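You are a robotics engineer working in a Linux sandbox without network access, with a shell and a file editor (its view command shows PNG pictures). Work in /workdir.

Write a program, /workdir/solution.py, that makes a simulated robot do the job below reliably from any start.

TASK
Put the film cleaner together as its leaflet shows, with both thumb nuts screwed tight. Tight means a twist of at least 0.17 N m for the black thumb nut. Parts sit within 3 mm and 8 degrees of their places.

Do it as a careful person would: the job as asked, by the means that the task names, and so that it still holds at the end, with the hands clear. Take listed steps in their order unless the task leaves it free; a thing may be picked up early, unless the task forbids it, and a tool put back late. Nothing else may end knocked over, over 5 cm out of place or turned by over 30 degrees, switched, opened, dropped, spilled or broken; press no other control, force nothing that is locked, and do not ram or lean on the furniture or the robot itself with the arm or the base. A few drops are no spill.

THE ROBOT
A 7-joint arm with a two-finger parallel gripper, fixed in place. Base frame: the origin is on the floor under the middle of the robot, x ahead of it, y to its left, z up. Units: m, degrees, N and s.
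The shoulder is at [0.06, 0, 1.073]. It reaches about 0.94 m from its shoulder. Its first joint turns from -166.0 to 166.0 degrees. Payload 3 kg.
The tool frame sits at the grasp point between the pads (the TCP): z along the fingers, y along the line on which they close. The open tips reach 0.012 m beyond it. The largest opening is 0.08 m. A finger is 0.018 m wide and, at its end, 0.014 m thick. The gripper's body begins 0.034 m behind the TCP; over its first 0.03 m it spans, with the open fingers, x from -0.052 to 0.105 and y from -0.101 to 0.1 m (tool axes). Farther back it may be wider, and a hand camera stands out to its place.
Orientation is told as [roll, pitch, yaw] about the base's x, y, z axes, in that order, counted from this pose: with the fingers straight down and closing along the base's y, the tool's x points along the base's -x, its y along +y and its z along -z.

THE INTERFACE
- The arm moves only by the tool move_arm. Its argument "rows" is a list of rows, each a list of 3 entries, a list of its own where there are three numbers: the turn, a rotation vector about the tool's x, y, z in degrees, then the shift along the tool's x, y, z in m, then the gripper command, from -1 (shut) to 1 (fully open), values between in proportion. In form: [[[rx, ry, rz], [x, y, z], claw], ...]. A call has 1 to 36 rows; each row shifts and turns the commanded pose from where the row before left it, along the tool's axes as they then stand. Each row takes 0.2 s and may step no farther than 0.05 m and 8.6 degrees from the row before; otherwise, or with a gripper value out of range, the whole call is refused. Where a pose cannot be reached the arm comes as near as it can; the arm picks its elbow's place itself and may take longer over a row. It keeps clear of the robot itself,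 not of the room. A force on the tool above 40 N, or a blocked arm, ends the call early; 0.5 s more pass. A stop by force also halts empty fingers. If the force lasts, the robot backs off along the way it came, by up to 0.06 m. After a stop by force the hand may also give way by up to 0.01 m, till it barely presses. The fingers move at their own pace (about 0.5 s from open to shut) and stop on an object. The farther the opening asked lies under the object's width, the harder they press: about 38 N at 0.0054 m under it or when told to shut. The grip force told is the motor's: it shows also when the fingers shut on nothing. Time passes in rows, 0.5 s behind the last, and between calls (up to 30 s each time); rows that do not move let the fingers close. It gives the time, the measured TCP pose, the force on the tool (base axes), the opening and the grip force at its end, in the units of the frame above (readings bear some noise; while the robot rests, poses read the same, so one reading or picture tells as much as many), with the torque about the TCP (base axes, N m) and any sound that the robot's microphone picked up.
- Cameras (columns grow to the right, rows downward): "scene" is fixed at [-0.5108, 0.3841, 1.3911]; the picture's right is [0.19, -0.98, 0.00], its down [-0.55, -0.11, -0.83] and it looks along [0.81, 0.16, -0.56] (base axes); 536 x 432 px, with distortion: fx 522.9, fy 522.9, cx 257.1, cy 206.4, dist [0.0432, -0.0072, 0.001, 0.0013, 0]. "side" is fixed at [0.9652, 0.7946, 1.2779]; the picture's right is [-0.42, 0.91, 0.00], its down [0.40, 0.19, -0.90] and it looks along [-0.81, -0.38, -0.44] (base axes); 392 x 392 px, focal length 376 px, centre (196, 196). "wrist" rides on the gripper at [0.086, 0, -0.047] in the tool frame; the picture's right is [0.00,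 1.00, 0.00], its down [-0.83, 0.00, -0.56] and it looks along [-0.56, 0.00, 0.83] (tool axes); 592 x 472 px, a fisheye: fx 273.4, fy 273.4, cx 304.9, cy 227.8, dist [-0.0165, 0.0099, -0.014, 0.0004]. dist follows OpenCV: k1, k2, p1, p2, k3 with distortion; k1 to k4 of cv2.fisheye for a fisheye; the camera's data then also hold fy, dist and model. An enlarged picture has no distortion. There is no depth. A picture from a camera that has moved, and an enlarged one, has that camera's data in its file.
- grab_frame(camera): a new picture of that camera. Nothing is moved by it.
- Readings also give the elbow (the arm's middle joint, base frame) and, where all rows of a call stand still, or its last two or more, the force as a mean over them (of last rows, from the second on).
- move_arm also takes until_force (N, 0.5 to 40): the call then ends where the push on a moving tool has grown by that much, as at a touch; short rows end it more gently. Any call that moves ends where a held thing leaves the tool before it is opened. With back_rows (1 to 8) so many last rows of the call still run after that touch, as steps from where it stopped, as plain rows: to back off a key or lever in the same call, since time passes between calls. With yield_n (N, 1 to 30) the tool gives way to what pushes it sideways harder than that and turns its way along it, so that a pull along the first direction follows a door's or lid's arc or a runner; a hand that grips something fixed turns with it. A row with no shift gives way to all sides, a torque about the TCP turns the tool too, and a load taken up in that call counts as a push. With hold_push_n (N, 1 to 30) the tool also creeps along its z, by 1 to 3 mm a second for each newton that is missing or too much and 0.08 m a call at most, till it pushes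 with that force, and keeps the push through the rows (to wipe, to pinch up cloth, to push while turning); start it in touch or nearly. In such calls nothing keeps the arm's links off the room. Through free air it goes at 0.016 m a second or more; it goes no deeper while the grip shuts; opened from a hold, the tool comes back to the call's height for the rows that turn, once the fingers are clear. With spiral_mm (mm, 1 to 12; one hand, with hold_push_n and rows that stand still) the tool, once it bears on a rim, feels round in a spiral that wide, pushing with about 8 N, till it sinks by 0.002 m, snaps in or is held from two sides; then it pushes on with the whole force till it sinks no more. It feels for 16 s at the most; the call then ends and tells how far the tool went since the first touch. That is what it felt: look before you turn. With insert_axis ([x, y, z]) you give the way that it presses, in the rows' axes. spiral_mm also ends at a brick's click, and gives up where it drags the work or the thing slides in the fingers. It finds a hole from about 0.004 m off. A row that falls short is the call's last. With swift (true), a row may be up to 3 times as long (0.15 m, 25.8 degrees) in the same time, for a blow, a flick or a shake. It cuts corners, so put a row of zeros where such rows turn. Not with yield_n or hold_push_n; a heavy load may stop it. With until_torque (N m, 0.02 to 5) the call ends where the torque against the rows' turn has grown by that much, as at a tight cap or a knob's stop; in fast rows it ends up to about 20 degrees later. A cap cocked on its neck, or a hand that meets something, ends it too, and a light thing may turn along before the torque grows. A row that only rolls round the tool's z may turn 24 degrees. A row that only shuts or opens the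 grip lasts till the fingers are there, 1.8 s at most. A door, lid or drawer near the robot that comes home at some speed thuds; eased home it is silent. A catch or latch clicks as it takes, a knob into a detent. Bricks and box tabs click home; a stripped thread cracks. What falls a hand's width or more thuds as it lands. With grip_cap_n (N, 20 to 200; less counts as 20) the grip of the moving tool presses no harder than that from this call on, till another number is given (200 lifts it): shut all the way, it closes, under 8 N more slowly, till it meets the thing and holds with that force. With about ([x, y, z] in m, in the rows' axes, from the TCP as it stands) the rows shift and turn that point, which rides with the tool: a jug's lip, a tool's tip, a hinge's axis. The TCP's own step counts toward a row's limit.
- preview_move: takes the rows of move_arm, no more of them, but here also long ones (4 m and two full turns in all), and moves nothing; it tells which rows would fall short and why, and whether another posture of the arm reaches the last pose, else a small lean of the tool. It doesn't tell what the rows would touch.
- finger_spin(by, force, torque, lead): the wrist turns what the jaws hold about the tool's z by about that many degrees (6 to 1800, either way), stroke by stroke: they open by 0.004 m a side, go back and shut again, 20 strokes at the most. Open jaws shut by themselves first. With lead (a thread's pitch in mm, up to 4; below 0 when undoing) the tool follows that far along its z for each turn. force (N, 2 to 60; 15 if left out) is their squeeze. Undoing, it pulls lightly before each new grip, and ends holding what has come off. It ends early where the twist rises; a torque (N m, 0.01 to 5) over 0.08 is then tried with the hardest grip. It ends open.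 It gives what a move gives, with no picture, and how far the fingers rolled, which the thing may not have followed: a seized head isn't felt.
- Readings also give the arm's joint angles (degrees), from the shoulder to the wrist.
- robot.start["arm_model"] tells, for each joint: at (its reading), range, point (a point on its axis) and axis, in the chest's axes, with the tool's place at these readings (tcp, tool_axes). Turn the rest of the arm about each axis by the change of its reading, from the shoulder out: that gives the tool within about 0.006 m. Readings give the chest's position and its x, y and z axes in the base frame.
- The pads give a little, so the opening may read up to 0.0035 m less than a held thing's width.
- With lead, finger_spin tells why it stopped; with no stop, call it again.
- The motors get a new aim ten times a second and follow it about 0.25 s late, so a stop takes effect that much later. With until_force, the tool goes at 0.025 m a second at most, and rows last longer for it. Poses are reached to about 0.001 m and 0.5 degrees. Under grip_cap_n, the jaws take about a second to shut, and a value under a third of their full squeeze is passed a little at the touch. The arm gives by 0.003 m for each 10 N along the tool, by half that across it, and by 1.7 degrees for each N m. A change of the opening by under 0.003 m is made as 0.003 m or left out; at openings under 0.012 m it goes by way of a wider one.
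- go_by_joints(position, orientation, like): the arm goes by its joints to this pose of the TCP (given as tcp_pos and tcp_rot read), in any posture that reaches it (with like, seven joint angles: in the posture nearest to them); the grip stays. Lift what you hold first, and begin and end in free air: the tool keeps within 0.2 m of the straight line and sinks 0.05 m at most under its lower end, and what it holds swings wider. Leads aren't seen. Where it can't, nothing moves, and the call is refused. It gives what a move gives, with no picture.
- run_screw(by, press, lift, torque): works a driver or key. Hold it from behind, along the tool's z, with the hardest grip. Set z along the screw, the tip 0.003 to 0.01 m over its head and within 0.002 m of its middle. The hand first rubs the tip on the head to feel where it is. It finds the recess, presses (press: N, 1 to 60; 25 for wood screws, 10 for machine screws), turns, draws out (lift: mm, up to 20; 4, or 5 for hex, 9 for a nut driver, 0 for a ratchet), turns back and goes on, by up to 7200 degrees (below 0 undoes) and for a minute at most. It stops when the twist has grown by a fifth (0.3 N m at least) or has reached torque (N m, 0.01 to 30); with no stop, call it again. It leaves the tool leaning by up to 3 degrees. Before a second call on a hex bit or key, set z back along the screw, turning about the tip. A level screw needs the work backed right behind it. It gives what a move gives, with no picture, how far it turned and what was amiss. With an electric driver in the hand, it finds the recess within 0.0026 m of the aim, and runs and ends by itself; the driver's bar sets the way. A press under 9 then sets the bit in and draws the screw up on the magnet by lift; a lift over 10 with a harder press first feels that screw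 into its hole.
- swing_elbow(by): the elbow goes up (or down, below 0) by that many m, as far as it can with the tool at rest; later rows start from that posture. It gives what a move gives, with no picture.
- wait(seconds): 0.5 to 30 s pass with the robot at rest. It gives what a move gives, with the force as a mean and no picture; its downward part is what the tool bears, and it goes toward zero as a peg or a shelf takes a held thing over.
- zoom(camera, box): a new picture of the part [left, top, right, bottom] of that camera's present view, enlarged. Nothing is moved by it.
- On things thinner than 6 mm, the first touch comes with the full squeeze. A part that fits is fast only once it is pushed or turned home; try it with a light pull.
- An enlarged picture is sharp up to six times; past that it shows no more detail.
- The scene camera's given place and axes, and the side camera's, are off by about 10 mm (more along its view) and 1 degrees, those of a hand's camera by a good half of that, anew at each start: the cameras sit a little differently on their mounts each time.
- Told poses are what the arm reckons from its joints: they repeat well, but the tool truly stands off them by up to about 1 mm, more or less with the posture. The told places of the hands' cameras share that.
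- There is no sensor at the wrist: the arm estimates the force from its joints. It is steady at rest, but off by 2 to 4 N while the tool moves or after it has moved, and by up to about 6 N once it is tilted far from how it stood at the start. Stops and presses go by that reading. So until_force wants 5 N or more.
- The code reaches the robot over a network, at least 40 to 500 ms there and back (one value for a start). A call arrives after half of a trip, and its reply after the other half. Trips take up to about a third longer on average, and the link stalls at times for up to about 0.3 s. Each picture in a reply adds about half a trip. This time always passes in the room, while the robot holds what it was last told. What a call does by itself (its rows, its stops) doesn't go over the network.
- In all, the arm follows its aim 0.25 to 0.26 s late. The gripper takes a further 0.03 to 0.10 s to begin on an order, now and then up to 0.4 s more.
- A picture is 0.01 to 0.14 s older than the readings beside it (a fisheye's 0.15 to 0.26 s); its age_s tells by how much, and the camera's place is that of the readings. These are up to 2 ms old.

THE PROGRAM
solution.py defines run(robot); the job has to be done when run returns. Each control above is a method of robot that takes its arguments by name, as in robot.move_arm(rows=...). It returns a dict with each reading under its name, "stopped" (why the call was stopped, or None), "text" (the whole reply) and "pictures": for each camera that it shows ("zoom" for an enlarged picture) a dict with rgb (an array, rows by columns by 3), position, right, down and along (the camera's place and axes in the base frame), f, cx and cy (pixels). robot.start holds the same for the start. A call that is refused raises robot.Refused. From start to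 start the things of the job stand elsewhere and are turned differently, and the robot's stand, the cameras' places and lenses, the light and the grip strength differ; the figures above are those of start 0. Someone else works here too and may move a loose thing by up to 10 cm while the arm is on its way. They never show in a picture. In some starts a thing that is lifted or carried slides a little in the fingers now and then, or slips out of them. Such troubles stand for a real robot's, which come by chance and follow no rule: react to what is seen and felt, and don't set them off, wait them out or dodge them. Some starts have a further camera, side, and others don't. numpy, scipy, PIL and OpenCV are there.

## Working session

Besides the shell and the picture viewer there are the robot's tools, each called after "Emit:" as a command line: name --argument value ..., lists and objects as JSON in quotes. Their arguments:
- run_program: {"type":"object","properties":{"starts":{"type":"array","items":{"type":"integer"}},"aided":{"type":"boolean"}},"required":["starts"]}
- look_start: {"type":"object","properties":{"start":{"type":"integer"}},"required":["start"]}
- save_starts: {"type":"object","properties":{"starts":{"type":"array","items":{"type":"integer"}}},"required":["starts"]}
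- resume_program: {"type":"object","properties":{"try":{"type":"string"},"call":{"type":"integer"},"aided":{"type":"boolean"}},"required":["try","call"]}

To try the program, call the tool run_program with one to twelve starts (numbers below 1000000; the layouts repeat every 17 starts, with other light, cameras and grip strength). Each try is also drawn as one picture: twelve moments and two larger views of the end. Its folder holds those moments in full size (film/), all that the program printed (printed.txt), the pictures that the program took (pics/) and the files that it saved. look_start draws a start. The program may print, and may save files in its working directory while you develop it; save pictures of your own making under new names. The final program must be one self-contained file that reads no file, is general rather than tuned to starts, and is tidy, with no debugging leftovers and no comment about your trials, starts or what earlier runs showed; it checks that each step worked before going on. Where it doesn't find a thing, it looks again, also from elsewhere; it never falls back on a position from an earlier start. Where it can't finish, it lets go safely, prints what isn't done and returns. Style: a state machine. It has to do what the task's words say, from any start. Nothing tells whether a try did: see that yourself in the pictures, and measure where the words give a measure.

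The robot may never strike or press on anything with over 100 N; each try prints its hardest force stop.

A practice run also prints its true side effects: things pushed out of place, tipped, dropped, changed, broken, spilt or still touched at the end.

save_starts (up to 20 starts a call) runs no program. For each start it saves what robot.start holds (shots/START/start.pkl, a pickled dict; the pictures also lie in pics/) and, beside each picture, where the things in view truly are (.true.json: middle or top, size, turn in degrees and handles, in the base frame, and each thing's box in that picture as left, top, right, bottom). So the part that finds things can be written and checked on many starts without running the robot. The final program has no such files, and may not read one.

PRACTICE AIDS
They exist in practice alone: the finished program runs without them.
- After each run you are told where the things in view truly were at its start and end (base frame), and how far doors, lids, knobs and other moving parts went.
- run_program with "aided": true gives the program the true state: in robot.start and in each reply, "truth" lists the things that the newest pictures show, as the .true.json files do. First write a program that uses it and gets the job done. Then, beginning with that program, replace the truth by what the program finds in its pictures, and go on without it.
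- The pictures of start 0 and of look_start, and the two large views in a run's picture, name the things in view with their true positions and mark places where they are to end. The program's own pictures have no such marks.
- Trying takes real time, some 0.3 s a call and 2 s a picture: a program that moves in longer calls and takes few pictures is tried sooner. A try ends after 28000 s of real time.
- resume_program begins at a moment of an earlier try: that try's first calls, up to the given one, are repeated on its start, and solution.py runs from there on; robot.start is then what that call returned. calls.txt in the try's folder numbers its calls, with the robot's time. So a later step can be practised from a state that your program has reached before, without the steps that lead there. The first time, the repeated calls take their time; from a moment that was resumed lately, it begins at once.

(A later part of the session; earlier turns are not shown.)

```bash
cd /workdir && cat src/f_plan.py
```

```text
# ---------------------------------------------------------------- planning

# The hold is the tool's pose in the part's frame; the gap is the opening to come and go with.
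Grasp = namedtuple("Grasp", "cost hold width gap")
# Where a held part is let go, and from how far above it is lowered.
Placing = namedtuple("Placing", "cost pose entry")
# A part to pick up, either to seat it or to lay it elsewhere, or else to shove along a vector.
Task = namedtuple("Task", "cost part grasp seats shove", defaults=[None])

STEEPEST = 60
FIRST_LOOK, LAST_LOOK = 0.10, 0.045
RELEASE_PLAY, SHOVE_RUN_UP = 0.008, 0.004
HANDY = np.array([-0.03, -0.13, 0.0])


def raised(pose, height):
    return shift(z=height) @ pose


def backed(tool, length):
    return tool @ shift(z=-length)


def planned_hand(gap):
    return hand_shape(round(gap, 3), 0.002)


@functools.cache
def feelers(width):
    """A few points just inside the lower part of the hand, for a quick first test of grasps."""
    skins = [Shape([solid], 0.006).skin for solid in planned_hand(width + 0.005).solids]
    points = np.vstack([skin - 0.003 * np.sign(skin - skin.mean(axis=0)) for skin in skins])
    return points[points[:, 2] > -0.07]


def rest_of(part):
    return max(part.kind.rests, key=lambda rest: rest.pose[2, :3] @ part.pose[2, :3])


def rank_of(part):
    return rest_of(part).rank


def at_rest(part, top):
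    """A part as it will lie when it has been let go on the bench."""
    if part.kind in ROLLS:
        return part
    pose = righting(part.pose[:3, :3] @ rest_of(part).pose[2, :3]) @ part.pose
    pose[:3, 3] = *part.pose[:2, 3], top - np.min(part.kind.shape.corners @ pose[2, :3])
    return Part(part.kind, pose)


@functools.cache
def drafts(kind):
    """Every hold on a kind of part that is worth trying, with its width and its cost."""
    pitches = np.arange(-180, 180, 6 if kind not in SMALL else 3)
    swings = np.array([turn(Y, pitch) @ shift(z=-PAD_MIDDLE) for pitch in pitches])
    holds = []
    for pinch, sign in itertools.product(kind.pinches, (1, -1)):
        base = shift(*pinch.spot)
        forward = unit(np.cross(X if abs(pinch.axis[2]) > 0.9 else np.cross(pinch.axis, Z), -pinch.axis))
        base[:3, :3] = np.c_[np.cross(sign * pinch.axis, forward), sign * pinch.axis, forward]
        holds.append(base @ swings)
    widths, costs = np.repeat([(round(pinch.width, 3), pinch.cost) for pinch in kind.pinches], 2 * len(pitches), axis=0).T
    return np.vstack(holds), widths, costs + 0.3 * np.tile(pitches % 90 != 0, 2 * len(kind.pinches))


def lowest(ups, holds, widths):
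    """How far the hand reaches down from a part's middle, given the way up in the part's axes."""
    in_tool = np.einsum("nij,ni->nj", holds[:, :3, :3], ups)
    lows = np.sum(ups * holds[:, :3, 3], axis=1)
    for width in np.unique(widths):
        lows[widths == width] += (in_tool[widths == width] @ planned_hand(width + 0.005).hull.T).min(axis=1)
    return lows


def seatable(kind, holds):
    """Which holds are fit to seat a part with: the camera must see it, and the fingers have room."""
    across, closing, forward, spot = np.moveaxis(holds[:, :3], 2, 0)
    if kind is NUT:
        return (forward[:, 2] < -0.997) & (np.hypot(*spot[:, :2].T) < 0.004)
    if kind is BLOCK:
        return (np.abs(closing[:, 1]) > 0.99) & (forward[:, 2] < -0.45) & (spot[:, 2] > 0.009)
    in_sight = (spot[:, 0] + 0.092 * across[:, 0]) * np.sign(across[:, 0]) > kind.shape.solids[0].corners[:, 0].max()
    return in_sight & (np.abs(forward[:, 0]) < 0.6 if kind in ROLLS else (forward[:, 2] < -0.7) & (np.abs(closing[:, 1]) > 0.98))


def layings(kind, holds, widths, worst_rank):
    """For each hold, the cost of laying the part on the bench, and the way up in the part's axes."""
    costs, ups = np.full(len(holds), np.inf), np.zeros((len(holds), 3))
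    axes = holds[:, :3, 1] if kind in SMALL else np.tile(X, (len(holds), 1))
    for rest in kind.rests:
        if rest.rank > worst_rank:
            continue
        for swing in np.unique(np.linspace(-1, 1, 9) * rest.slack):
            up = Rotation.from_rotvec(np.radians(swing) * axes).apply(rest.pose[2, :3])
            tilt = np.degrees(np.arccos(np.clip(-np.sum(up * holds[:, :3, 2], axis=1), -1, 1)))
            cost = 3 * rest.rank + 0.01 * tilt + 0.05 * abs(swing) * (kind not in ROLLS)
            better = np.flatnonzero((cost < costs) & (tilt <= STEEPEST))
            ground = (up[better] @ kind.shape.hull.T).min(axis=1)
            better = better[lowest(up[better], holds[better], widths[better]) > ground + 0.001]
            costs[better], ups[better] = cost[better], up[better]
    return costs, ups


class Space:
    """The things on the bench, and the ways for the hand among them."""

    def __init__(self, arm, frame, things):
        self.arm, self.frame, self.top, self.spots = arm, frame, frame[2, 3], {}
        self.points = np.vstack([apply(pose, shape.skin) for shape, pose in things])

    def room(self, shape, pose, most=0.012):
        """The distance between a shape and the nearest thing, up to a limit."""
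        local = apply(inverse(pose), self.points)
        for axis in range(3):
            local = local[(local[:, axis] > shape.low[axis] - most)
                          & (local[:, axis] < shape.high[axis] + most)]
        return float(shape.depth(local).min(initial=most)) if len(local) else most

    def height(self, shape, pose):
        return float(apply(pose, shape.hull)[:, 2].min() - self.top)

    def cells(self, points):
        return tuple(np.moveaxis(np.clip((points[..., :2] - self.frame[:2, 3]) / 0.003 + 200, 0, 399).astype(int), -1, 0))

    def relief(self):
        """The height of the highest thing over each cell of the bench."""
        heights = np.zeros((400, 400))
        np.maximum.at(heights, self.cells(self.points), self.points[:, 2])
        return heights

    def floating(self, part):
        """How far a part is from just touching what is under it."""
        return abs(min(self.height(part.kind.shape, part.pose), self.room(part.kind.shape, part.pose)))

    def hand_room(self, tool, gap, most=0.012):
        hand = planned_hand(gap)
        _, _, low = (extent := apply(inverse(self.frame) @ tool, hand.hull)).min(axis=0)
        return -1.0 if low < 0.001 or extent[:, 0].max() > CRATES_X else self.room(hand, tool, most)

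    def within_reach(self, tool):
        """Whether the arm gets there with its wrist and forearm clear of everything."""
        joints = self.arm.forearm(tool) if slant(-tool[:3, 2]) <= STEEPEST + 1 else None
        if joints is None:
            return False
        wrist, elbow = joints
        along = np.clip((self.points - wrist) @ unit(elbow - wrist), 0, None)
        apart = np.linalg.norm(self.points - wrist - np.outer(along, unit(elbow - wrist)), axis=1)
        x, _, z = apply(inverse(self.frame), wrist)
        return apart.min() > 0.095 and z > 0.075 and x < CRATES_X - 0.06

    def lookout(self, eye, target, mount):
        """A pose of the tool that has the camera at or near the eye, facing the target."""
        for pull in np.arange(0.0, 0.13, 0.03):
            spot = eye + pull * unit((self.arm.comfortable(eye) - eye))
            options = []
            for yaw in range(0, 360, 30):
                tool = downward(np.zeros(3), yaw)
                along, wanted = (tool @ mount)[:3, 2], unit(target - spot)
                off = np.degrees(np.arccos(np.clip(along @ wanted, -1, 1)))
                for tilt in {max(0.0, off - 10), max(0.0, off - 22)}:
                    pose = turn(unit(np.cross(along, wanted)), tilt) @ tool
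                    pose[:3, 3] = spot - pose[:3, :3] @ mount[:3, 3]
                    swing = abs(self.arm.split(pose)[1] - self.arm.split(self.arm.pose)[1])
                    if tilt < 35:
                        options.append((off - 0.5 * tilt + 0.08 * swing, pose))
            for _, pose in sorted(options, key=lambda option: option[0]):
                if not self.arm.beyond(pose) and self.hand_room(pose, 0.08, 0.03) >= 0.03 and self.within_reach(pose):
                    return pose
        return None

    def grasps(self, part, surcharge=0.0, failed=()):
        """The grasps that the hand can get to, roughly the best first."""
        holds, widths, costs = drafts(part.kind)
        up = part.pose[2, :3]
        tilts = np.degrees(np.arccos(np.clip(-holds[:, :3, 2] @ up, -1, 1)))
        costs = costs + 0.02 * tilts
        for tool in failed:
            hold = inverse(part.pose) @ tool
            alike = np.sum(holds[:, :3, :3] * hold[:3, :3], axis=(1, 2)) > 2.95
            costs = costs + 2 * (alike & (np.linalg.norm(holds[:, :3, 3] - hold[:3, 3], axis=1) < 0.013))
        order = np.argsort(costs + surcharge, kind="stable")
        order = order[np.isfinite((costs + surcharge)[order]) & (tilts[order] <= STEEPEST)]
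        lows = lowest(np.tile(up, (len(order), 1)), holds[order], widths[order])
        order = order[lows + part.pose[2, 3] - self.top > 0.001]
        for batch in np.array_split(order, len(order) // 300 + 1):
            tools, free = part.pose @ holds[batch], np.zeros(len(batch), bool)
            for width in np.unique(widths[batch]):
                some = widths[batch] == width
                points = feelers(width) @ tools[some, :3, :3].transpose(0, 2, 1) + tools[some, None, :3, 3]
                free[some] = np.all(points[..., 2] > self.relief[self.cells(points)], axis=1)
            yield from filter(None, (self.grasp(part, holds[k], widths[k], costs[k]) for k in batch[free]))

    def grasp(self, part, hold, width, cost=0.0, need=0.0012):
        """This hold with the best opening for it, if the way in and the way up are clear."""
        tool = part.pose @ hold
        if self.arm.beyond(tool) or self.hand_room(tool, width + 0.005) < need:
            return None
        best = None
        for play, penalty in ((0.016, 0.0), (0.009, 0.3), (0.005, 0.9)):
            room = 1.0
            for back in (0.0, 0.012, 0.025, LAST_LOOK, 0.07, FIRST_LOOK):
                room = min(room, self.hand_room(backed(tool, back), width + play))
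                if room < need:
                    break
            else:
                total = cost + penalty + 200 * max(0.0, 0.006 - room)
                if best is None or total < best.cost:
                    best = Grasp(total, hold, width, width + play)
                if room >= 0.006:
                    break
        if best is None or not all(self.within_reach(pose) for pose in (tool, backed(tool, FIRST_LOOK), raised(tool, 0.04))):
            return None
        lifts = (self.hand_room(raised(tool, up), width) for up in np.arange(0.01, 0.16, 0.012))
        return best if all(room > need for room in lifts) else None

    def seating(self, step, hold, width, near=None):
        """The best way to bring a held part down to its place, keeping near a pose of the tool."""
        kind, gap = step.kind, width + RELEASE_PLAY
        if not seatable(kind, hold[None])[0]:
            return None
        entry = UPRIGHT_TOP + 0.014 - step.pose[2, 3] if kind in ROLLS else 0.024
        best = None
        for symmetry in kind.symmetries:
            seat = self.frame @ step.pose @ symmetry
            tool = seat @ hold
            cost = 0.012 * slant(-tool[:3, 2]) + 0.004 * abs(self.arm.off_centre(tool)) * (1 if kind is NUT else 0.3)
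            cost += 0.0 if near is None else 0.05 * angle_between(near, tool)
            if slant(-tool[:3, 2]) > (40 if kind in ROLLS else STEEPEST) or best is not None and cost >= best.cost:
                continue
            drop, least = entry + 0.03, 1.0
            while drop > 0:
                room = self.hand_room(raised(tool, drop), gap, 0.02)
                lower = max(0.0, drop - max(room, 0.003))
                if self.hand_room(raised(tool, lower), gap) < (0.0025 if kind in ROLLS else 0.0003):
                    break
                drop, least = lower, min(least, room)
            cost += 50 * drop + 100 * max(0.0, 0.005 - least)
            if drop > (max(0.0, entry - 0.024) if kind in ROLLS else 0.003) or best is not None and cost >= best.cost:
                continue
            down = raised(tool, drop)
            leaving = (self.hand_room(backed(down, back), gap) for back in np.arange(0.01, 0.07, 0.01))
            if all(room > 0.0003 for room in leaving) and self.within_reach(down) and self.within_reach(raised(tool, entry)):
                best = Placing(cost, raised(seat, drop), entry - drop)
        return best

    def free_spots(self, kind):
        """Bare places on the bench, the handiest first."""
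        if kind not in self.spots:
            step = 0.06 if kind in SMALL else 0.03
            spots = [(x, y) for x in np.arange(-0.15, 0.37, step) for y in (-0.13, -0.10, 0.11, 0.14)[::round(step / 0.03)]]
            spots.sort(key=lambda spot: np.hypot(spot[0] - HANDY[0], 2 * (spot[1] - HANDY[1])))
            size = np.abs(kind.shape.corners[:, :2]).max(axis=0) + (0.03 if kind in SMALL else np.array([0.012, 0.025]))
            patch = Shape([box(both(size[0]), both(size[1]), (-0.001, 0.2), drawn=False)])
            places = [upright([*spot, 0.0], yaw) for spot in spots for yaw in (90, 270, 0, 180, 45, 135, 225, 315)]
            places = [self.frame @ place for place in places if apply(place, patch.corners)[:, 1].min() > BENCH_FRONT - 0.002]
            self.spots[kind] = [place for place in places if self.room(patch, place) > 0]
        return self.spots[kind]

    def settings_down(self, kind, hold, width, worst_rank):
        """Ways to lay a held part on a bare place, as near to the right way up as may be."""
        (cost,), (up,) = layings(kind, hold[None], np.array([round(width, 3)]), worst_rank)
        if not np.isfinite(cost):
            return
        lying = raised(righting(up), -np.min(kind.shape.corners @ up))
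        for spot in self.free_spots(kind):
            tool = spot @ lying @ hold
            path = [raised(tool, height) for height in (0.0, 0.02, 0.05, 0.09)] + [backed(tool, 0.06)]
            if not self.arm.beyond(tool) and all(self.room(planned_hand(width + 0.012), pose) > 0.006 for pose in path) \
                    and self.within_reach(tool) and self.within_reach(path[2]):
                yield Placing(cost, spot @ lying, 0.02)

    def task(self, part, step, failed, worst_rank):
        """The best way to take a part to its seat, if a step is given, or else to a bare place."""
        kind, (holds, widths, _) = part.kind, drafts(part.kind)

        def cheapest(surcharge, placing, seats):
            grasps = itertools.islice(self.grasps(part, surcharge, failed), 40)
            pairs = ((grasp, placing(grasp)) for grasp in grasps)
            tasks = (Task(grasp.cost + placed.cost + 4 * (not seats), part, grasp, seats) for grasp, placed in pairs if placed)
            return min(itertools.islice(tasks, 6), key=lambda task: task.cost, default=None)

        direct = step and cheapest(np.where(seatable(kind, holds), 0, np.inf),
                                   lambda grasp: self.seating(step, grasp.hold, grasp.width), True)
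        if direct and direct.cost < 5:
            return direct
        aside = cheapest(layings(kind, holds, widths, worst_rank)[0],
                         lambda grasp: next(self.settings_down(kind, grasp.hold, grasp.width, worst_rank), None), False)
        return min(filter(None, (direct, aside)), key=lambda task: task.cost, default=None)

    def staging(self, kind, hold, width, step):
        """Where to lay a held part; if a step is given, so that the next grasp brings it nearer to its seat."""
        placings = list(itertools.islice(self.settings_down(kind, hold, width, 9), 40 if step else 1))
        for placing in placings if step else ():
            part = at_rest(Part(kind, placing.pose), self.top)
            if self.task(part, step, (), rank_of(part) - 1):
                return placing
        return placings[0] if placings else None

    def free_way(self, tool, length):
        """Whether the shut fingers can come to a pose along their own axis."""
        return all(self.hand_room(backed(tool, back), 0.0) > 0.001 for back in np.arange(0, length, 0.012)) \
            and self.within_reach(tool) and self.within_reach(backed(tool, length))

    def behind(self, part, spot, direction):
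        """Poses in which the shut fingers can be put behind a spot of a part, the most upright first."""
        hand, body = planned_hand(0.0), apply(part.pose, part.kind.shape.skin)
        leans = [np.eye(4)] + [turn(turn(Z, way)[:3, 0], lean) for lean in (15, 30, 45) for way in range(0, 360, 45)]
        for lean, yaw, depth in itertools.product(leans, range(0, 360, 90), (0.008, 0.005, 0.002)):
            tool = upright(spot, heading(direction)) @ lean @ downward(np.zeros(3), yaw)
            sink = max(spot[2] - depth, self.top + 0.0015) - apply(tool, hand.hull)[:, 2].min()
            tool = tool @ shift(z=sink / tool[2, 2])
            tips = apply(tool, hand.skin)
            tips = tips[tips[:, 2] < body[:, 2].max() + 0.002]
            if len(tips) and np.linalg.norm(tips - tool[:3, 3], axis=1).max() < 0.045:
                tool = shift(*direction * (np.min(body @ direction) - np.max(tips @ direction) - SHOVE_RUN_UP)) @ tool
                if not self.arm.beyond(tool) and self.free_way(tool, FIRST_LOOK):
                    yield tool

    def shoves(self, part, bare, spot, direction, pivot):
        """Shoves of a part at a spot, by their length; the part slides, or swings about a pivot."""
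        shape, ends = part.kind.shape, []
        snug = min(0.0, bare.room(shape, raised(part.pose, 0.003))) - 0.002
        for length in np.arange(0.01, 0.125 if pivot is None else 0.075, 0.01):
            move = shift(*length * direction)
            if pivot is not None:
                move = upright(pivot, heading(spot + length * direction - pivot) - heading(spot - pivot)) @ shift(*-pivot)
            if bare.room(shape, raised(move @ part.pose, 0.003)) < snug or \
                    apply(inverse(self.frame) @ move @ part.pose, shape.hull)[:, 1].min() < BENCH_FRONT + 0.03:
                break
            ends.append(move @ part.pose)
        crowded, done = np.cumsum([self.room(shape, raised(end, 0.003)) < -0.001 for end in ends]) > 0, 0
        for tool in self.behind(part, spot, direction) if len(ends) > 1 else ():
            for count, end in enumerate(ends, 1):
                vector = (0.01 * count + SHOVE_RUN_UP) * direction
                if self.hand_room(shift(*vector) @ tool, 0.0) < 0.001:
                    break
                if count > done and count % 2 == 0 and self.free_way(shift(*vector) @ tool, 0.04):
                    done, grasp = count, next(bare.grasps(Part(part.kind, end)), None)
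                    cost = grasp.cost + 0.05 * count if grasp else 20 + 30 * distance(end, self.frame @ shift(*HANDY))
                    cost += 0.03 * slant(-tool[:3, 2]) + 3 * crowded[count - 1]
                    yield Task(cost, part, Grasp(cost, inverse(part.pose) @ tool, 0.0, 0.0), False, vector)
            if done >= len(ends) - 1:
                return

    def shove(self, part, bare, dice):
        """A shove that brings a part to where it can be taken, or at least to a handier place."""
        middle, half = part.pose[:3, 3], part.pose[:3, 0] * part.kind.shape.solids[0].corners[:, 0].max()
        if part.kind in SMALL:
            ways = [(middle, turn(Z, yaw)[:3, 0], None) for yaw in np.arange(0, 360, 45) + heading(self.frame[:3, 0])]
        else:
            along = unit(half * [1, 1, 0])
            ways = [(middle - end * half, end * along, None) for end in (-1, 1)]
            ways += [(middle + 0.8 * end * half, side * np.cross(Z, along), middle - 0.5 * end * half if end else None)
                     for end in (-1, 0, 1) for side in (-1, 1)]
        tasks = (task for way in ways for task in self.shoves(part, bare, *way))
        return min(tasks, key=lambda task: task.cost + dice.uniform(0, 1), default=None)

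    def climb(self, pose, level):
        """Waypoints up to a level: straight up as far as the arm can, then towards easier reach."""
        heights = np.linspace(max(0.0, level - pose[2, 3]), 0.0, 7)
        straight = next((raised(pose, height) for height in heights if self.arm.forearm(raised(pose, height))), pose)
        top = raised(pose, heights[0])
        for _ in range(8):
            if self.arm.forearm(top):
                break
            top = shift(*0.02 * unit(self.arm.comfortable(top[:3, 3]) - top[:3, 3])) @ top
        return [straight, top]

    def route(self, start, end, gap, load=None):
        """Waypoints that rise from start, cross over everything as low as may be, and sink to end."""
        def apart(a, b):
            return distance(a, b) + 0.002 * angle_between(a, b)

        def lack(pose):
            slack = min(0.012, 0.3 * apart(pose, start), 0.3 * apart(pose, end))
            moving = [(planned_hand(gap), pose)] + ([(load.kind.shape, pose @ load.pose)] if load else [])
            return max(max(slack - self.room(*body), 3 * slack - self.height(*body)) for body in moving)

        routes = []
        for level in self.top + np.array([0.07, 0.11, 0.15, 0.19, 0.22, 0.25, 0.29, 0.33]):
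            stops = self.climb(start, level) + self.climb(end, level)[::-1]
            poses = [pose for a, b in itertools.pairwise(stops) for pose in self.arm.between(a, b, 0.012)]
            worst = max(map(lack, poses))
            if worst <= 0 and all(self.within_reach(pose) for pose in poses[3:-1:4]):
                return stops + [end]
            routes.append((max(worst, 0), stops + [end]))
        return min(routes, key=lambda route: route[0])[1]
```

```bash
cd /workdir && cat src/g_job.py
```

```text
# ---------------------------------------------------------------- the job

class State(enum.Enum):
    FIND_FRAME = enum.auto()
    CALIBRATE = enum.auto()
    SURVEY = enum.auto()
    PLAN = enum.auto()
    EXAMINE = enum.auto()
    APPROACH = enum.auto()
    SHOVE = enum.auto()
    GRIP = enum.auto()
    SET_DOWN = enum.auto()
    SEAT = enum.auto()
    START_THREAD = enum.auto()
    TIGHTEN = enum.auto()
    CHECK_SEAT = enum.auto()
    RECOVER = enum.auto()
    FINAL_CHECK = enum.auto()
    GIVE_UP = enum.auto()
    END = enum.auto()


FULL_SQUEEZE = 200
LEAST_TWIST, TWIST, MOST_TWIST = 0.19, 0.24, 0.30
MOST_SETBACKS, MOST_PLANS = 14, 40

# Where the camera goes to look over the bench, and what it faces there (x and y on the frame).
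LOOKOUTS = [((-0.06, -0.12), (-0.02, 0.0)), ((0.30, -0.12), (0.28, -0.04)),
            ((0.29, 0.13), (0.30, 0.13)), ((0.0, 0.13), (0.02, 0.10))]
MORE_LOOKOUTS = [((-0.16, 0.05), (-0.05, 0.04)), ((0.12, 0.0), (0.10, 0.04)), ((0.10, -0.20), (0.06, -0.05)),
                 ((0.40, 0.05), (0.34, 0.15)), ((0.16, 0.20), (0.10, 0.10))]


class Job:
    """The state machine. Each state is the method of its name, and returns the next state."""

    def __init__(self, robot):
        self.robot, self.arm = robot, Arm(robot)
        self.camera = Camera(robot, self.arm)
        self.frame = self.leaflet = None
        self.seated, self.loose, self.examined = [], [], []
        self.task = None        # what is being picked up, and how
        self.held = None        # the part in the fingers, posed in the tool's frame
        self.target = None      # the nut to tighten
        self.offered = False    # whether a part may have reached its seat since the last check
        self.tight = False      # whether the present nut has stopped the wrist's twist
        self.failed = []        # poses of the tool at which a grasp went wrong
        self.mirages = []       # parts that a closer look did not bear out
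        self.setbacks = self.plans = self.fumbles = 0
        self.dice = np.random.default_rng(0)

    def run(self):
        state = State.FIND_FRAME
        while state is not State.END:
            try:
                state = getattr(self, state.name.lower())()
            except (Setback, self.robot.Refused) as trouble:
                print(f"{state.name.lower().replace('_', ' ')}: {trouble}")
                self.setbacks += 1
                state = State.RECOVER if self.setbacks <= MOST_SETBACKS else State.GIVE_UP

    # ------------------------------------------------------------ helpers

    @property
    def step(self):
        return STEPS[len(self.seated)]

    @property
    def enough(self):
        """The score that a close-up has to reach. It sinks with each setback, for poor light's sake."""
        return max(0.3, 0.58 - 0.04 * self.setbacks)

    def others(self, part=None):
        return [other for other in self.seated + self.loose if other is not part]

    def fixtures(self):
        fixed = [(shape, self.frame) for shape in (FRAME, FITTINGS, NEIGHBOURS)]
        return fixed + [(LEAFLET, self.frame @ shift(0.08, 0.2) if self.leaflet is None else self.leaflet)]

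    def space(self, without=None):
        return Space(self.arm, self.frame, self.fixtures() + bodies(self.others(without)))

    def hidden(self, without=None):
        return hider(self.fixtures() + bodies(self.others(without)))

    def travel(self, goal):
        gap = self.arm.gap if self.held else max(self.arm.gap, 0.04 * (1 + self.arm.claw))
        self.arm.go(*self.space().route(self.arm.pose, goal, gap, self.held), stride=0.03 if self.held else 0.04)

    def look_from(self, eye, target):
        """Brings the camera near the eye. Returns whether there is a way to."""
        pose = self.space().lookout(eye, target, self.camera.mount)
        if pose is not None:
            self.travel(pose)
        return pose is not None

    def look_around(self, points, hidden, count=2):
        """Enlarged pictures of some points from different sides."""
        target, space, options = points.mean(axis=0), self.space(), []
        turned = self.dice.uniform(0, 45) if self.setbacks else 0.0
        for azimuth in np.arange(0, 360, 45) + turned:
            eye = target + self.frame[:3, :3] @ turn(Z, azimuth)[:3, 0] * 0.2
            eye[2] = max(space.top + 0.24, target[2] + 0.16)
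            pose = space.lookout(eye, target, self.camera.mount)
            if pose is not None:
                seen = 1 - hidden(Sight(pose, self.camera.mount, self.arm.gap), points).mean()
                options.append((seen - 0.2 * distance(pose, self.arm.pose), pose, unit(apply(pose, self.camera.mount[:3, 3]) - target)))
        views, sides = [], []
        while options and len(views) < count:
            best = max(options, key=lambda option: option[0] - sum(max(0.0, option[2] @ side - 0.5) for side in sides))
            options = [option for option in options if option is not best]
            self.travel(best[1])
            views.append(self.camera.close(points))
            sides.append(best[2])
        if not views:
            raise Setback("there is no place to look from")
        return views

    def replace(self, part, better):
        self.loose = [better if other is part else other for other in self.loose]

    def holding(self):
        return self.arm.claw == -1 and self.arm.gap > 0.003

    def see_held(self, extra=()):
        """Measures how the part sits in the fingers. Returns the picture."""
        if not self.holding():
            raise Setback("the fingers are empty")
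        kind, tool = self.held.kind, self.arm.pose
        view = self.camera.close(np.vstack([apply(tool @ self.held.pose, kind.shape.hull), *extra]))
        find = find_held(view, self.held, tool, self.hidden())
        if find.score < self.enough - 0.15:
            raise Setback(f"the {kind.name} is not seen in the fingers")
        self.held = Part(kind, inverse(tool) @ find.part.pose)
        return view

    def lower(self, goal, force):
        """Goes down till a goal or a touch. Returns how far above the goal it ended."""
        if self.arm.pose[2, 3] - goal[2, 3] > 0.006:
            self.arm.follow([raised(goal, 0.005)], 0.005, until_force=force)
        if self.arm.pose[2, 3] - goal[2, 3] < 0.006:
            self.arm.follow([goal], 0.0015, until_force=force)
        if not self.holding():
            raise Setback("the part has left the fingers")
        return self.arm.pose[2, 3] - goal[2, 3]

    def let_go(self):
        self.held = None
        self.arm.open_to(self.task.grasp.width + RELEASE_PLAY)
        self.arm.send(self.arm.still())

    def withdraw(self):
        self.arm.go(backed(self.arm.pose, 0.02), stride=0.007)
        self.arm.go(backed(self.arm.pose, 0.03), stride=0.02)

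    def off_seat(self, views, step, before):
        """The part at a step's seat, and how far (m) and how askew (degrees) it is from that seat."""
        frame, _, _ = align(views, FRAME, self.frame, hider(bodies(before + [Part(step.kind, self.frame @ step.pose)])),
                            (0.003, 0.002, 0.001, 0.001), (0.001, 0.001, 0.001, 0.1, 0.1, 0.2))
        seat, hidden = frame @ step.pose, hider([(FRAME, frame)] + bodies(before))
        find = find_seated(views, step.kind, seat, hidden)
        offset = inverse(seat) @ find.part.pose
        askew = slant(offset[:3, 2]) if step.kind is NUT else angle_between(offset, np.eye(4))
        return find, offset[:3, 3], askew

    # ------------------------------------------------------------ finding out what is where

    def find_frame(self):
        if self.setbacks:
            yaw = self.arm.split(self.arm.rest_pose)[1] + self.dice.uniform(-45, 45)
            self.arm.go(downward(self.arm.rest_pose[:3, 3] + self.dice.uniform(-0.1, 0.1, 3) * [1, 1, 0], yaw))
        views = [View(self.robot.grab_frame(camera=name)["pictures"][name]) for name in self.robot.start["pictures"]]
        scores, places = zip(*(spot_frame(view, (0, 0), 0.9, 0.004, range(0, 180, 6)) for view in views))
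        agreed = [sum(score * (distance(place, other) < 0.07) for score, other in zip(scores, places)) + own
                  for own, place in zip(scores, places)]
        frame = places[int(np.argmax(agreed))]
        if max(scores) < 0.15:
            raise Setback("the frame is not in sight")
        self.frame = frame @ turn(Z, 180 if apply(inverse(frame), self.arm.shoulder)[1] > 0 else 0)
        return State.CALIBRATE

    def calibrate(self):
        self.arm.open_to(0.08)
        wides, closes = [], []
        for eye, target in (((0.0, -0.10, 0.36), (0.0, -0.02, 0.0)), ((0.15, 0.02, 0.33), (0.12, 0.04, 0.0))):
            if not self.look_from(apply(self.frame, eye), apply(self.frame, target)):
                raise Setback("there is no place to look from")
            wides.append(self.camera.wide())
            if len(wides) == 1:
                yaws = heading(self.frame[:3, 0]) + np.arange(-12, 12.1, 1.5)
                score, self.frame = spot_frame(wides[0], self.frame[:2, 3], 0.25, 0.002, yaws)
                if score < 0.2:
                    raise Setback("the frame is not where it seemed to be")
        for yaw in (180, 90, 0):
            self.travel(self.frame @ downward([0.0, 0.0, 0.22], yaw))
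            wides.append(self.camera.wide())
            closes.append(self.camera.close(apply(self.frame, FRAME.hull)))
        self.arm.open_to(0.04)
        fingers = self.camera.close(apply(self.arm.pose, FingerEdges(0.04).points))
        self.arm.open_to(0.08)
        frame, support = self.camera.calibrate(self.frame, wides, closes, fingers)
        if support < 0.3:
            self.camera.mount = self.camera.told_mount
            raise Setback("the pictures of the frame do not agree")
        self.frame = frame
        self.camera.learn_bench(wides[0], frame)
        return State.SURVEY

    def survey(self):
        self.arm.open_to(0.08)
        views = []
        for lookouts in (LOOKOUTS, MORE_LOOKOUTS):
            for eye, target in lookouts:
                eye = np.r_[eye + self.dice.uniform(-0.03, 0.03, 2) * bool(self.setbacks), 0.33]
                if self.look_from(apply(self.frame, eye), apply(self.frame, [*target, 0.0])):
                    views.append(self.camera.wide())
            if self.leaflet is None:
                leaflet, contrast = find_leaflet(views, self.frame)
                if contrast < 0.15:
                    raise Setback("the leaflet is not in sight")
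                self.leaflet = leaflet
            self.loose, self.examined = find_parts(views, self.frame, self.leaflet, self.seated, self.mirages), []
            if len(self.loose) + len(self.seated) == len(STEPS):
                break
        if not any(part.kind is self.step.kind for part in self.loose):
            raise Setback(f"no {self.step.kind.name} is in sight")
        return State.PLAN

    def in_the_way(self, part):
        """Whether a loose part blocks the present step, or would be shut in by it."""
        step = Part(self.step.kind, self.frame @ self.step.pose)
        x, y, z = apply(inverse(self.frame), part.pose[:3, 3])
        if abs(x) > 0.22 or abs(y) > 0.17:
            return False
        alone = Space(self.arm, self.frame, bodies([part]))
        if z > 0.05 or any(alone.room(step.kind.shape, raised(step.pose, up)) < 0.003 for up in (0.0, 0.015, 0.03)):
            return True
        if step.kind in SMALL:
            return False
        spaces = (Space(self.arm, self.frame, self.fixtures() + bodies(self.seated + more)) for more in ([step], []))
        costs = (min((grasp.cost for grasp in itertools.islice(space.grasps(part), 3)), default=99) for space in spaces)
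        later = next(costs)
        return later > 4 and later > next(costs) + 2.5

    def topmost(self, part):
        """The part itself or, if it is covered, the loose part that lies on it."""
        for other in self.others(part)[len(self.seated):]:
            alone = Space(self.arm, self.frame, bodies([other]))
            if other.pose[2, 3] > part.pose[2, 3] and \
                    any(alone.room(part.kind.shape, raised(part.pose, up)) < -0.0025 for up in (0.006, 0.011, 0.018, 0.028)):
                return self.topmost(other)
        return part

    def taking(self, part, seats=False):
        """A task that takes a part away. A block or nut first needs a closer look, a task with no grasp."""
        if part.kind in SMALL and not any(part is other for other in self.examined):
            return Task(2.0, part, None, False)
        step = self.step if seats and part.kind is self.step.kind else None
        return self.space(part).task(part, step, self.failed, rank_of(part))

    def making_room(self, part):
        """A task that moves a part's neighbours, if only they keep the hand from it, or else shoves the part."""
        fixed = self.fixtures() + bodies(self.seated)
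        bare = Space(self.arm, self.frame, fixed)
        task = bare.task(part, None, self.failed, rank_of(part))
        for other in self.others(part)[len(self.seated):] if task else ():
            if not Space(self.arm, self.frame, fixed + bodies([other])).grasp(part, task.grasp.hold, task.grasp.width):
                clearing = self.taking(self.topmost(other))
                if clearing:
                    return clearing
        return self.space(part).shove(part, bare, self.dice)

    def plan(self):
        self.plans += 1
        if self.plans > MOST_PLANS:
            return State.GIVE_UP
        wanted = [part for part in self.loose if part.kind is self.step.kind]
        for part in wanted:
            if part.kind is NUT and distance(part.pose, self.frame @ self.step.pose) < 0.009:
                self.target = part
                return State.TIGHTEN
        blockers = [part for part in self.loose if self.in_the_way(part)]
        for choices, seats in ((blockers, len(blockers) == 1), (wanted, True)):
            parts = [self.topmost(part) for part in choices]
            tasks = [self.taking(part, seats and (choices is wanted or part is blockers[0])) for part in parts]
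            if not any(tasks):
                tasks = [self.making_room(part) for part in parts]
            if any(tasks):
                self.task = min(filter(None, tasks), key=lambda task: task.cost)
                return State.APPROACH if self.task.grasp else State.EXAMINE
        raise Setback(f"there is no way to take the {self.step.kind.name}")

    def examine(self):
        part, hidden = self.task.part, self.hidden(self.task.part)
        views = self.look_around(apply(part.pose, part.kind.core), hidden)
        find = find_lie(views, part, hidden, self.space(part).floating)
        if find.score < self.enough:
            self.mirages.append(part)
            raise Setback(f"the {part.kind.name} is not where it was")
        self.replace(part, find.part)
        self.examined.append(find.part)
        return State.PLAN

    # ------------------------------------------------------------ moving a part

    def approach(self):
        part, grasp = self.task.part, self.task.grasp
        self.arm.open_to(grasp.gap)
        self.travel(backed(part.pose @ grasp.hold, FIRST_LOOK))
        hidden, views, found = self.hidden(part), [], part
        for back in (FIRST_LOOK, LAST_LOOK):
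            self.arm.go(backed(found.pose @ grasp.hold, back), stride=0.02)
            views.append(self.camera.close(apply(found.pose, part.kind.shape.hull)))
            found = find_near(views, part, hidden).part
            if match(views[-1:], found, hidden, (0.001,), (0.0003,) * 3 + (0.3,) * 3).score < self.enough:
                raise Setback(f"the {part.kind.name} is not where it was")
        self.replace(part, found)
        self.task = self.task._replace(part=found)
        return State.GRIP if self.task.shove is None else State.SHOVE

    def shove(self):
        """Pushes a part that cannot be taken where it lies to a place with more room."""
        tool = self.task.part.pose @ self.task.grasp.hold
        tool = raised(tool, max(0.0, 0.0015 - self.space().height(planned_hand(0.0), tool)))
        if self.arm.follow([tool], 0.005, until_force=8) and distance(self.arm.pose, tool) > 0.002:
            raise Setback(f"the hand met something on its way to the {self.task.part.kind.name}")
        self.arm.follow([shift(*self.task.shove) @ tool], 0.005, until_force=12)
        self.arm.go(shift(*-0.004 * unit(self.task.shove)) @ self.arm.pose, stride=0.004)
        self.withdraw()
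        return State.SURVEY

    def grip(self):
        part, grasp = self.task.part, self.task.grasp
        tool = part.pose @ grasp.hold
        tool = raised(tool, max(0.0, 0.001 - self.space().height(planned_hand(grasp.gap), tool)))
        self.failed.append(tool)
        if self.arm.follow([tool], 0.005, until_force=9) and distance(self.arm.pose, tool) > 0.002:
            raise Setback(f"the hand met something on its way to the {part.kind.name}")
        self.arm.shut(FULL_SQUEEZE)
        if not -0.0045 < self.arm.gap - grasp.width < 0.002:
            raise Setback(f"the fingers did not close on the {part.kind.name}")
        self.loose = self.others(part)[len(self.seated):]
        self.held, self.fumbles = Part(part.kind, inverse(grasp.hold)), 0
        try:
            self.see_held()
        except Setback:
            self.held = None
            raise
        self.arm.go(raised(self.arm.pose, 0.025), stride=0.005, until_force=15)
        self.failed.pop()
        return State.SEAT if self.task.seats else State.SET_DOWN

    def set_down(self):
        kind, width = self.held.kind, self.task.grasp.width
        placing = self.space().staging(kind, inverse(self.held.pose), width, self.step if kind is self.step.kind else None)
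        if placing is None:
            raise Setback(f"there is no place to lay the {kind.name}")
        self.travel(raised(placing.pose, placing.entry) @ inverse(self.held.pose))
        with contextlib.suppress(Setback):
            self.see_held()
        tool = placing.pose @ inverse(self.held.pose)
        tool = raised(tool, max(-0.0005, -self.space().height(planned_hand(width), tool)))
        self.arm.go(raised(tool, placing.entry), stride=0.01)
        self.lower(tool, 6)
        self.let_go()
        self.loose.append(Part(kind, placing.pose))
        self.withdraw()
        return State.SURVEY

    def seat(self):
        step, width, near = self.step, self.task.grasp.width, None
        seat = apply(self.frame @ step.pose, step.kind.shape.hull)
        for attempt in range(4):
            placing = self.space().seating(step, inverse(self.held.pose), width, near)
            if placing is None:
                return State.SET_DOWN
            near = raised(placing.pose, placing.entry) @ inverse(self.held.pose)
            if attempt == 0:
                self.travel(raised(near, 0.008))
            else:
                self.arm.go(raised(near, 0.004), stride=0.01)
            before = self.held.pose
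            view = self.see_held([seat])
            if distance(before, self.held.pose) > 0.003 or angle_between(before, self.held.pose) > 4:
                continue
            load = Part(step.kind, self.arm.pose @ self.held.pose)
            frame, _, _ = align([view], FRAME, self.frame, hider(bodies(self.others() + [load])),
                                (0.002, 0.0015, 0.001, 0.0007), (0.0006, 0.0006, 0.0003, 0.02, 0.02, 0.05))
            tool = frame @ inverse(self.frame) @ placing.pose @ inverse(self.held.pose)
            self.offered = True
            self.arm.go(raised(tool, placing.entry), stride=0.005)
            if step.kind is NUT:
                self.lower(raised(tool, 0.005), 5)
                return State.START_THREAD
            if self.lower(raised(tool, -0.0003), 12) < 0.0035:
                self.let_go()
                self.withdraw()
                return State.CHECK_SEAT
            self.arm.go(raised(tool, placing.entry), stride=0.006)
        raise Setback(f"the {step.kind.name} does not go in")

    def start_thread(self):
        """Feels the nut onto its stud, turns it back till it lies true, and gives it a first turn."""
        arm, seat = self.arm, self.frame @ self.step.pose
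        arm.send(arm.still(6), hold_push_n=6, spiral_mm=2)
        if not self.holding():
            raise Setback("the nut has left the fingers")
        offset = apply(inverse(seat), (arm.pose @ self.held.pose)[:3, 3])
        if offset[2] > 0.0085 or np.hypot(*offset[:2]) > 0.004:
            arm.go(raised(arm.pose, 0.02), stride=0.005)
            raise Setback("the nut did not find its stud")
        about = [*self.held.pose[:2, 3].tolist(), 0.0]
        for degrees, count in ((-7.5, 16), (7.5, 34)):
            arm.send([[[0.0, 0.0, degrees], [0.0, 0.0, 0.0], -1.0]] * count, hold_push_n=5, about=about)
        self.target = Part(NUT, arm.pose @ self.held.pose)
        self.let_go()
        return State.TIGHTEN

    def tighten(self):
        """Spins the nut down till the twist stops it, then once more with a greater twist."""
        arm, seat = self.arm, self.frame @ self.step.pose
        tool = downward([*self.target.pose[:2, 3], seat[2, 3] + 0.009], arm.split(arm.pose)[1] + arm.off_centre(arm.pose))
        arm.open_to(0.036)
        if distance(arm.pose, tool) > 0.012:
            self.travel(raised(tool, 0.025))
            arm.go(tool, stride=0.004, until_force=8)
        for turns in range(10):
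            arm.go(shift(*(tool - arm.pose)[:3, 3] * Z) @ arm.pose if turns else tool, stride=0.004)
            stopped = arm.spin(360, TWIST if turns < 8 else LEAST_TWIST)
            if stopped:
                break
        self.tight = "twist" in stopped
        if self.tight:
            arm.spin(120, MOST_TWIST)
        arm.open_to(0.036)
        self.withdraw()
        return State.CHECK_SEAT

    def check_seat(self):
        step = self.step
        self.arm.open_to(0.08)
        seat = Part(step.kind, self.frame @ step.pose)
        views = self.look_around(apply(seat.pose, step.kind.core), self.hidden())
        find, offset, askew = self.off_seat(views, step, self.seated)
        self.offered = False
        if find.score > self.enough - 0.05 and askew < 7.5 and np.hypot(*offset[:2]) < 0.0022:
            if abs(offset[2]) < 0.002 and (step.kind is not NUT or self.tight):
                self.seated.append(seat)
                self.setbacks, self.plans, self.failed, self.tight = 0, 0, [], False
                return State.SURVEY if len(self.seated) < len(STEPS) else State.FINAL_CHECK
            if step.kind is NUT and offset[2] < 0.008:
                self.target, self.setbacks, self.offered = find.part, self.setbacks + 1, True
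                return State.TIGHTEN if self.setbacks <= MOST_SETBACKS else State.GIVE_UP
        print(f"check seat: the {step.kind.name} is not in its place")
        return State.SURVEY

    # ------------------------------------------------------------ setbacks and the end

    def recover(self):
        """Frees the hand, and finds the state to go on from."""
        if self.camera.bench is None:
            return State.FIND_FRAME
        if self.held and self.holding():
            self.fumbles += 1
            self.arm.follow([raised(self.arm.pose, 0.015)], 0.005, until_force=15)
            if self.fumbles < 5:
                return State.SEAT if self.task.seats and self.fumbles < 2 else State.SET_DOWN
            self.arm.follow([raised(self.arm.pose, self.frame[2, 3] - self.arm.pose[2, 3])], 0.005, until_force=6)
        self.held = None
        if self.arm.claw == -1 and self.arm.gap > 0.003:
            self.arm.open_to(self.arm.gap + RELEASE_PLAY)
        self.arm.follow([backed(self.arm.pose, 0.05)], 0.01)
        self.travel(self.space().climb(self.arm.pose, self.frame[2, 3] + 0.22)[-1])
        return State.CHECK_SEAT if self.offered else State.SURVEY

    def final_check(self):
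        """Looks at the whole once more, which also takes the hand clear of it."""
        views = self.look_around(apply(self.frame, FRAME.hull), hider([]), 3)
        missing = [part.kind.name for part in self.seated if filled(views, part, self.hidden(part)) < 0.3]
        print("Not seen in its place at the last look: " + ", ".join(missing) if missing
              else "The film cleaner is put together, and both thumb nuts are tight.")
        return State.END

    def give_up(self):
        with contextlib.suppress(Setback, self.robot.Refused):
            if self.held and self.holding():
                self.arm.follow([raised(self.arm.pose, self.frame[2, 3] - self.arm.pose[2, 3])], 0.005, until_force=6)
            self.arm.open_to(min(0.08, self.arm.gap + RELEASE_PLAY))
            self.arm.follow([backed(self.arm.pose, 0.05), raised(backed(self.arm.pose, 0.05), 0.08)], 0.01)
        print("Not done: " + ", ".join(step.kind.name for step in STEPS[len(self.seated):]))
        return State.END


def run(robot):
    Job(robot).run()
```

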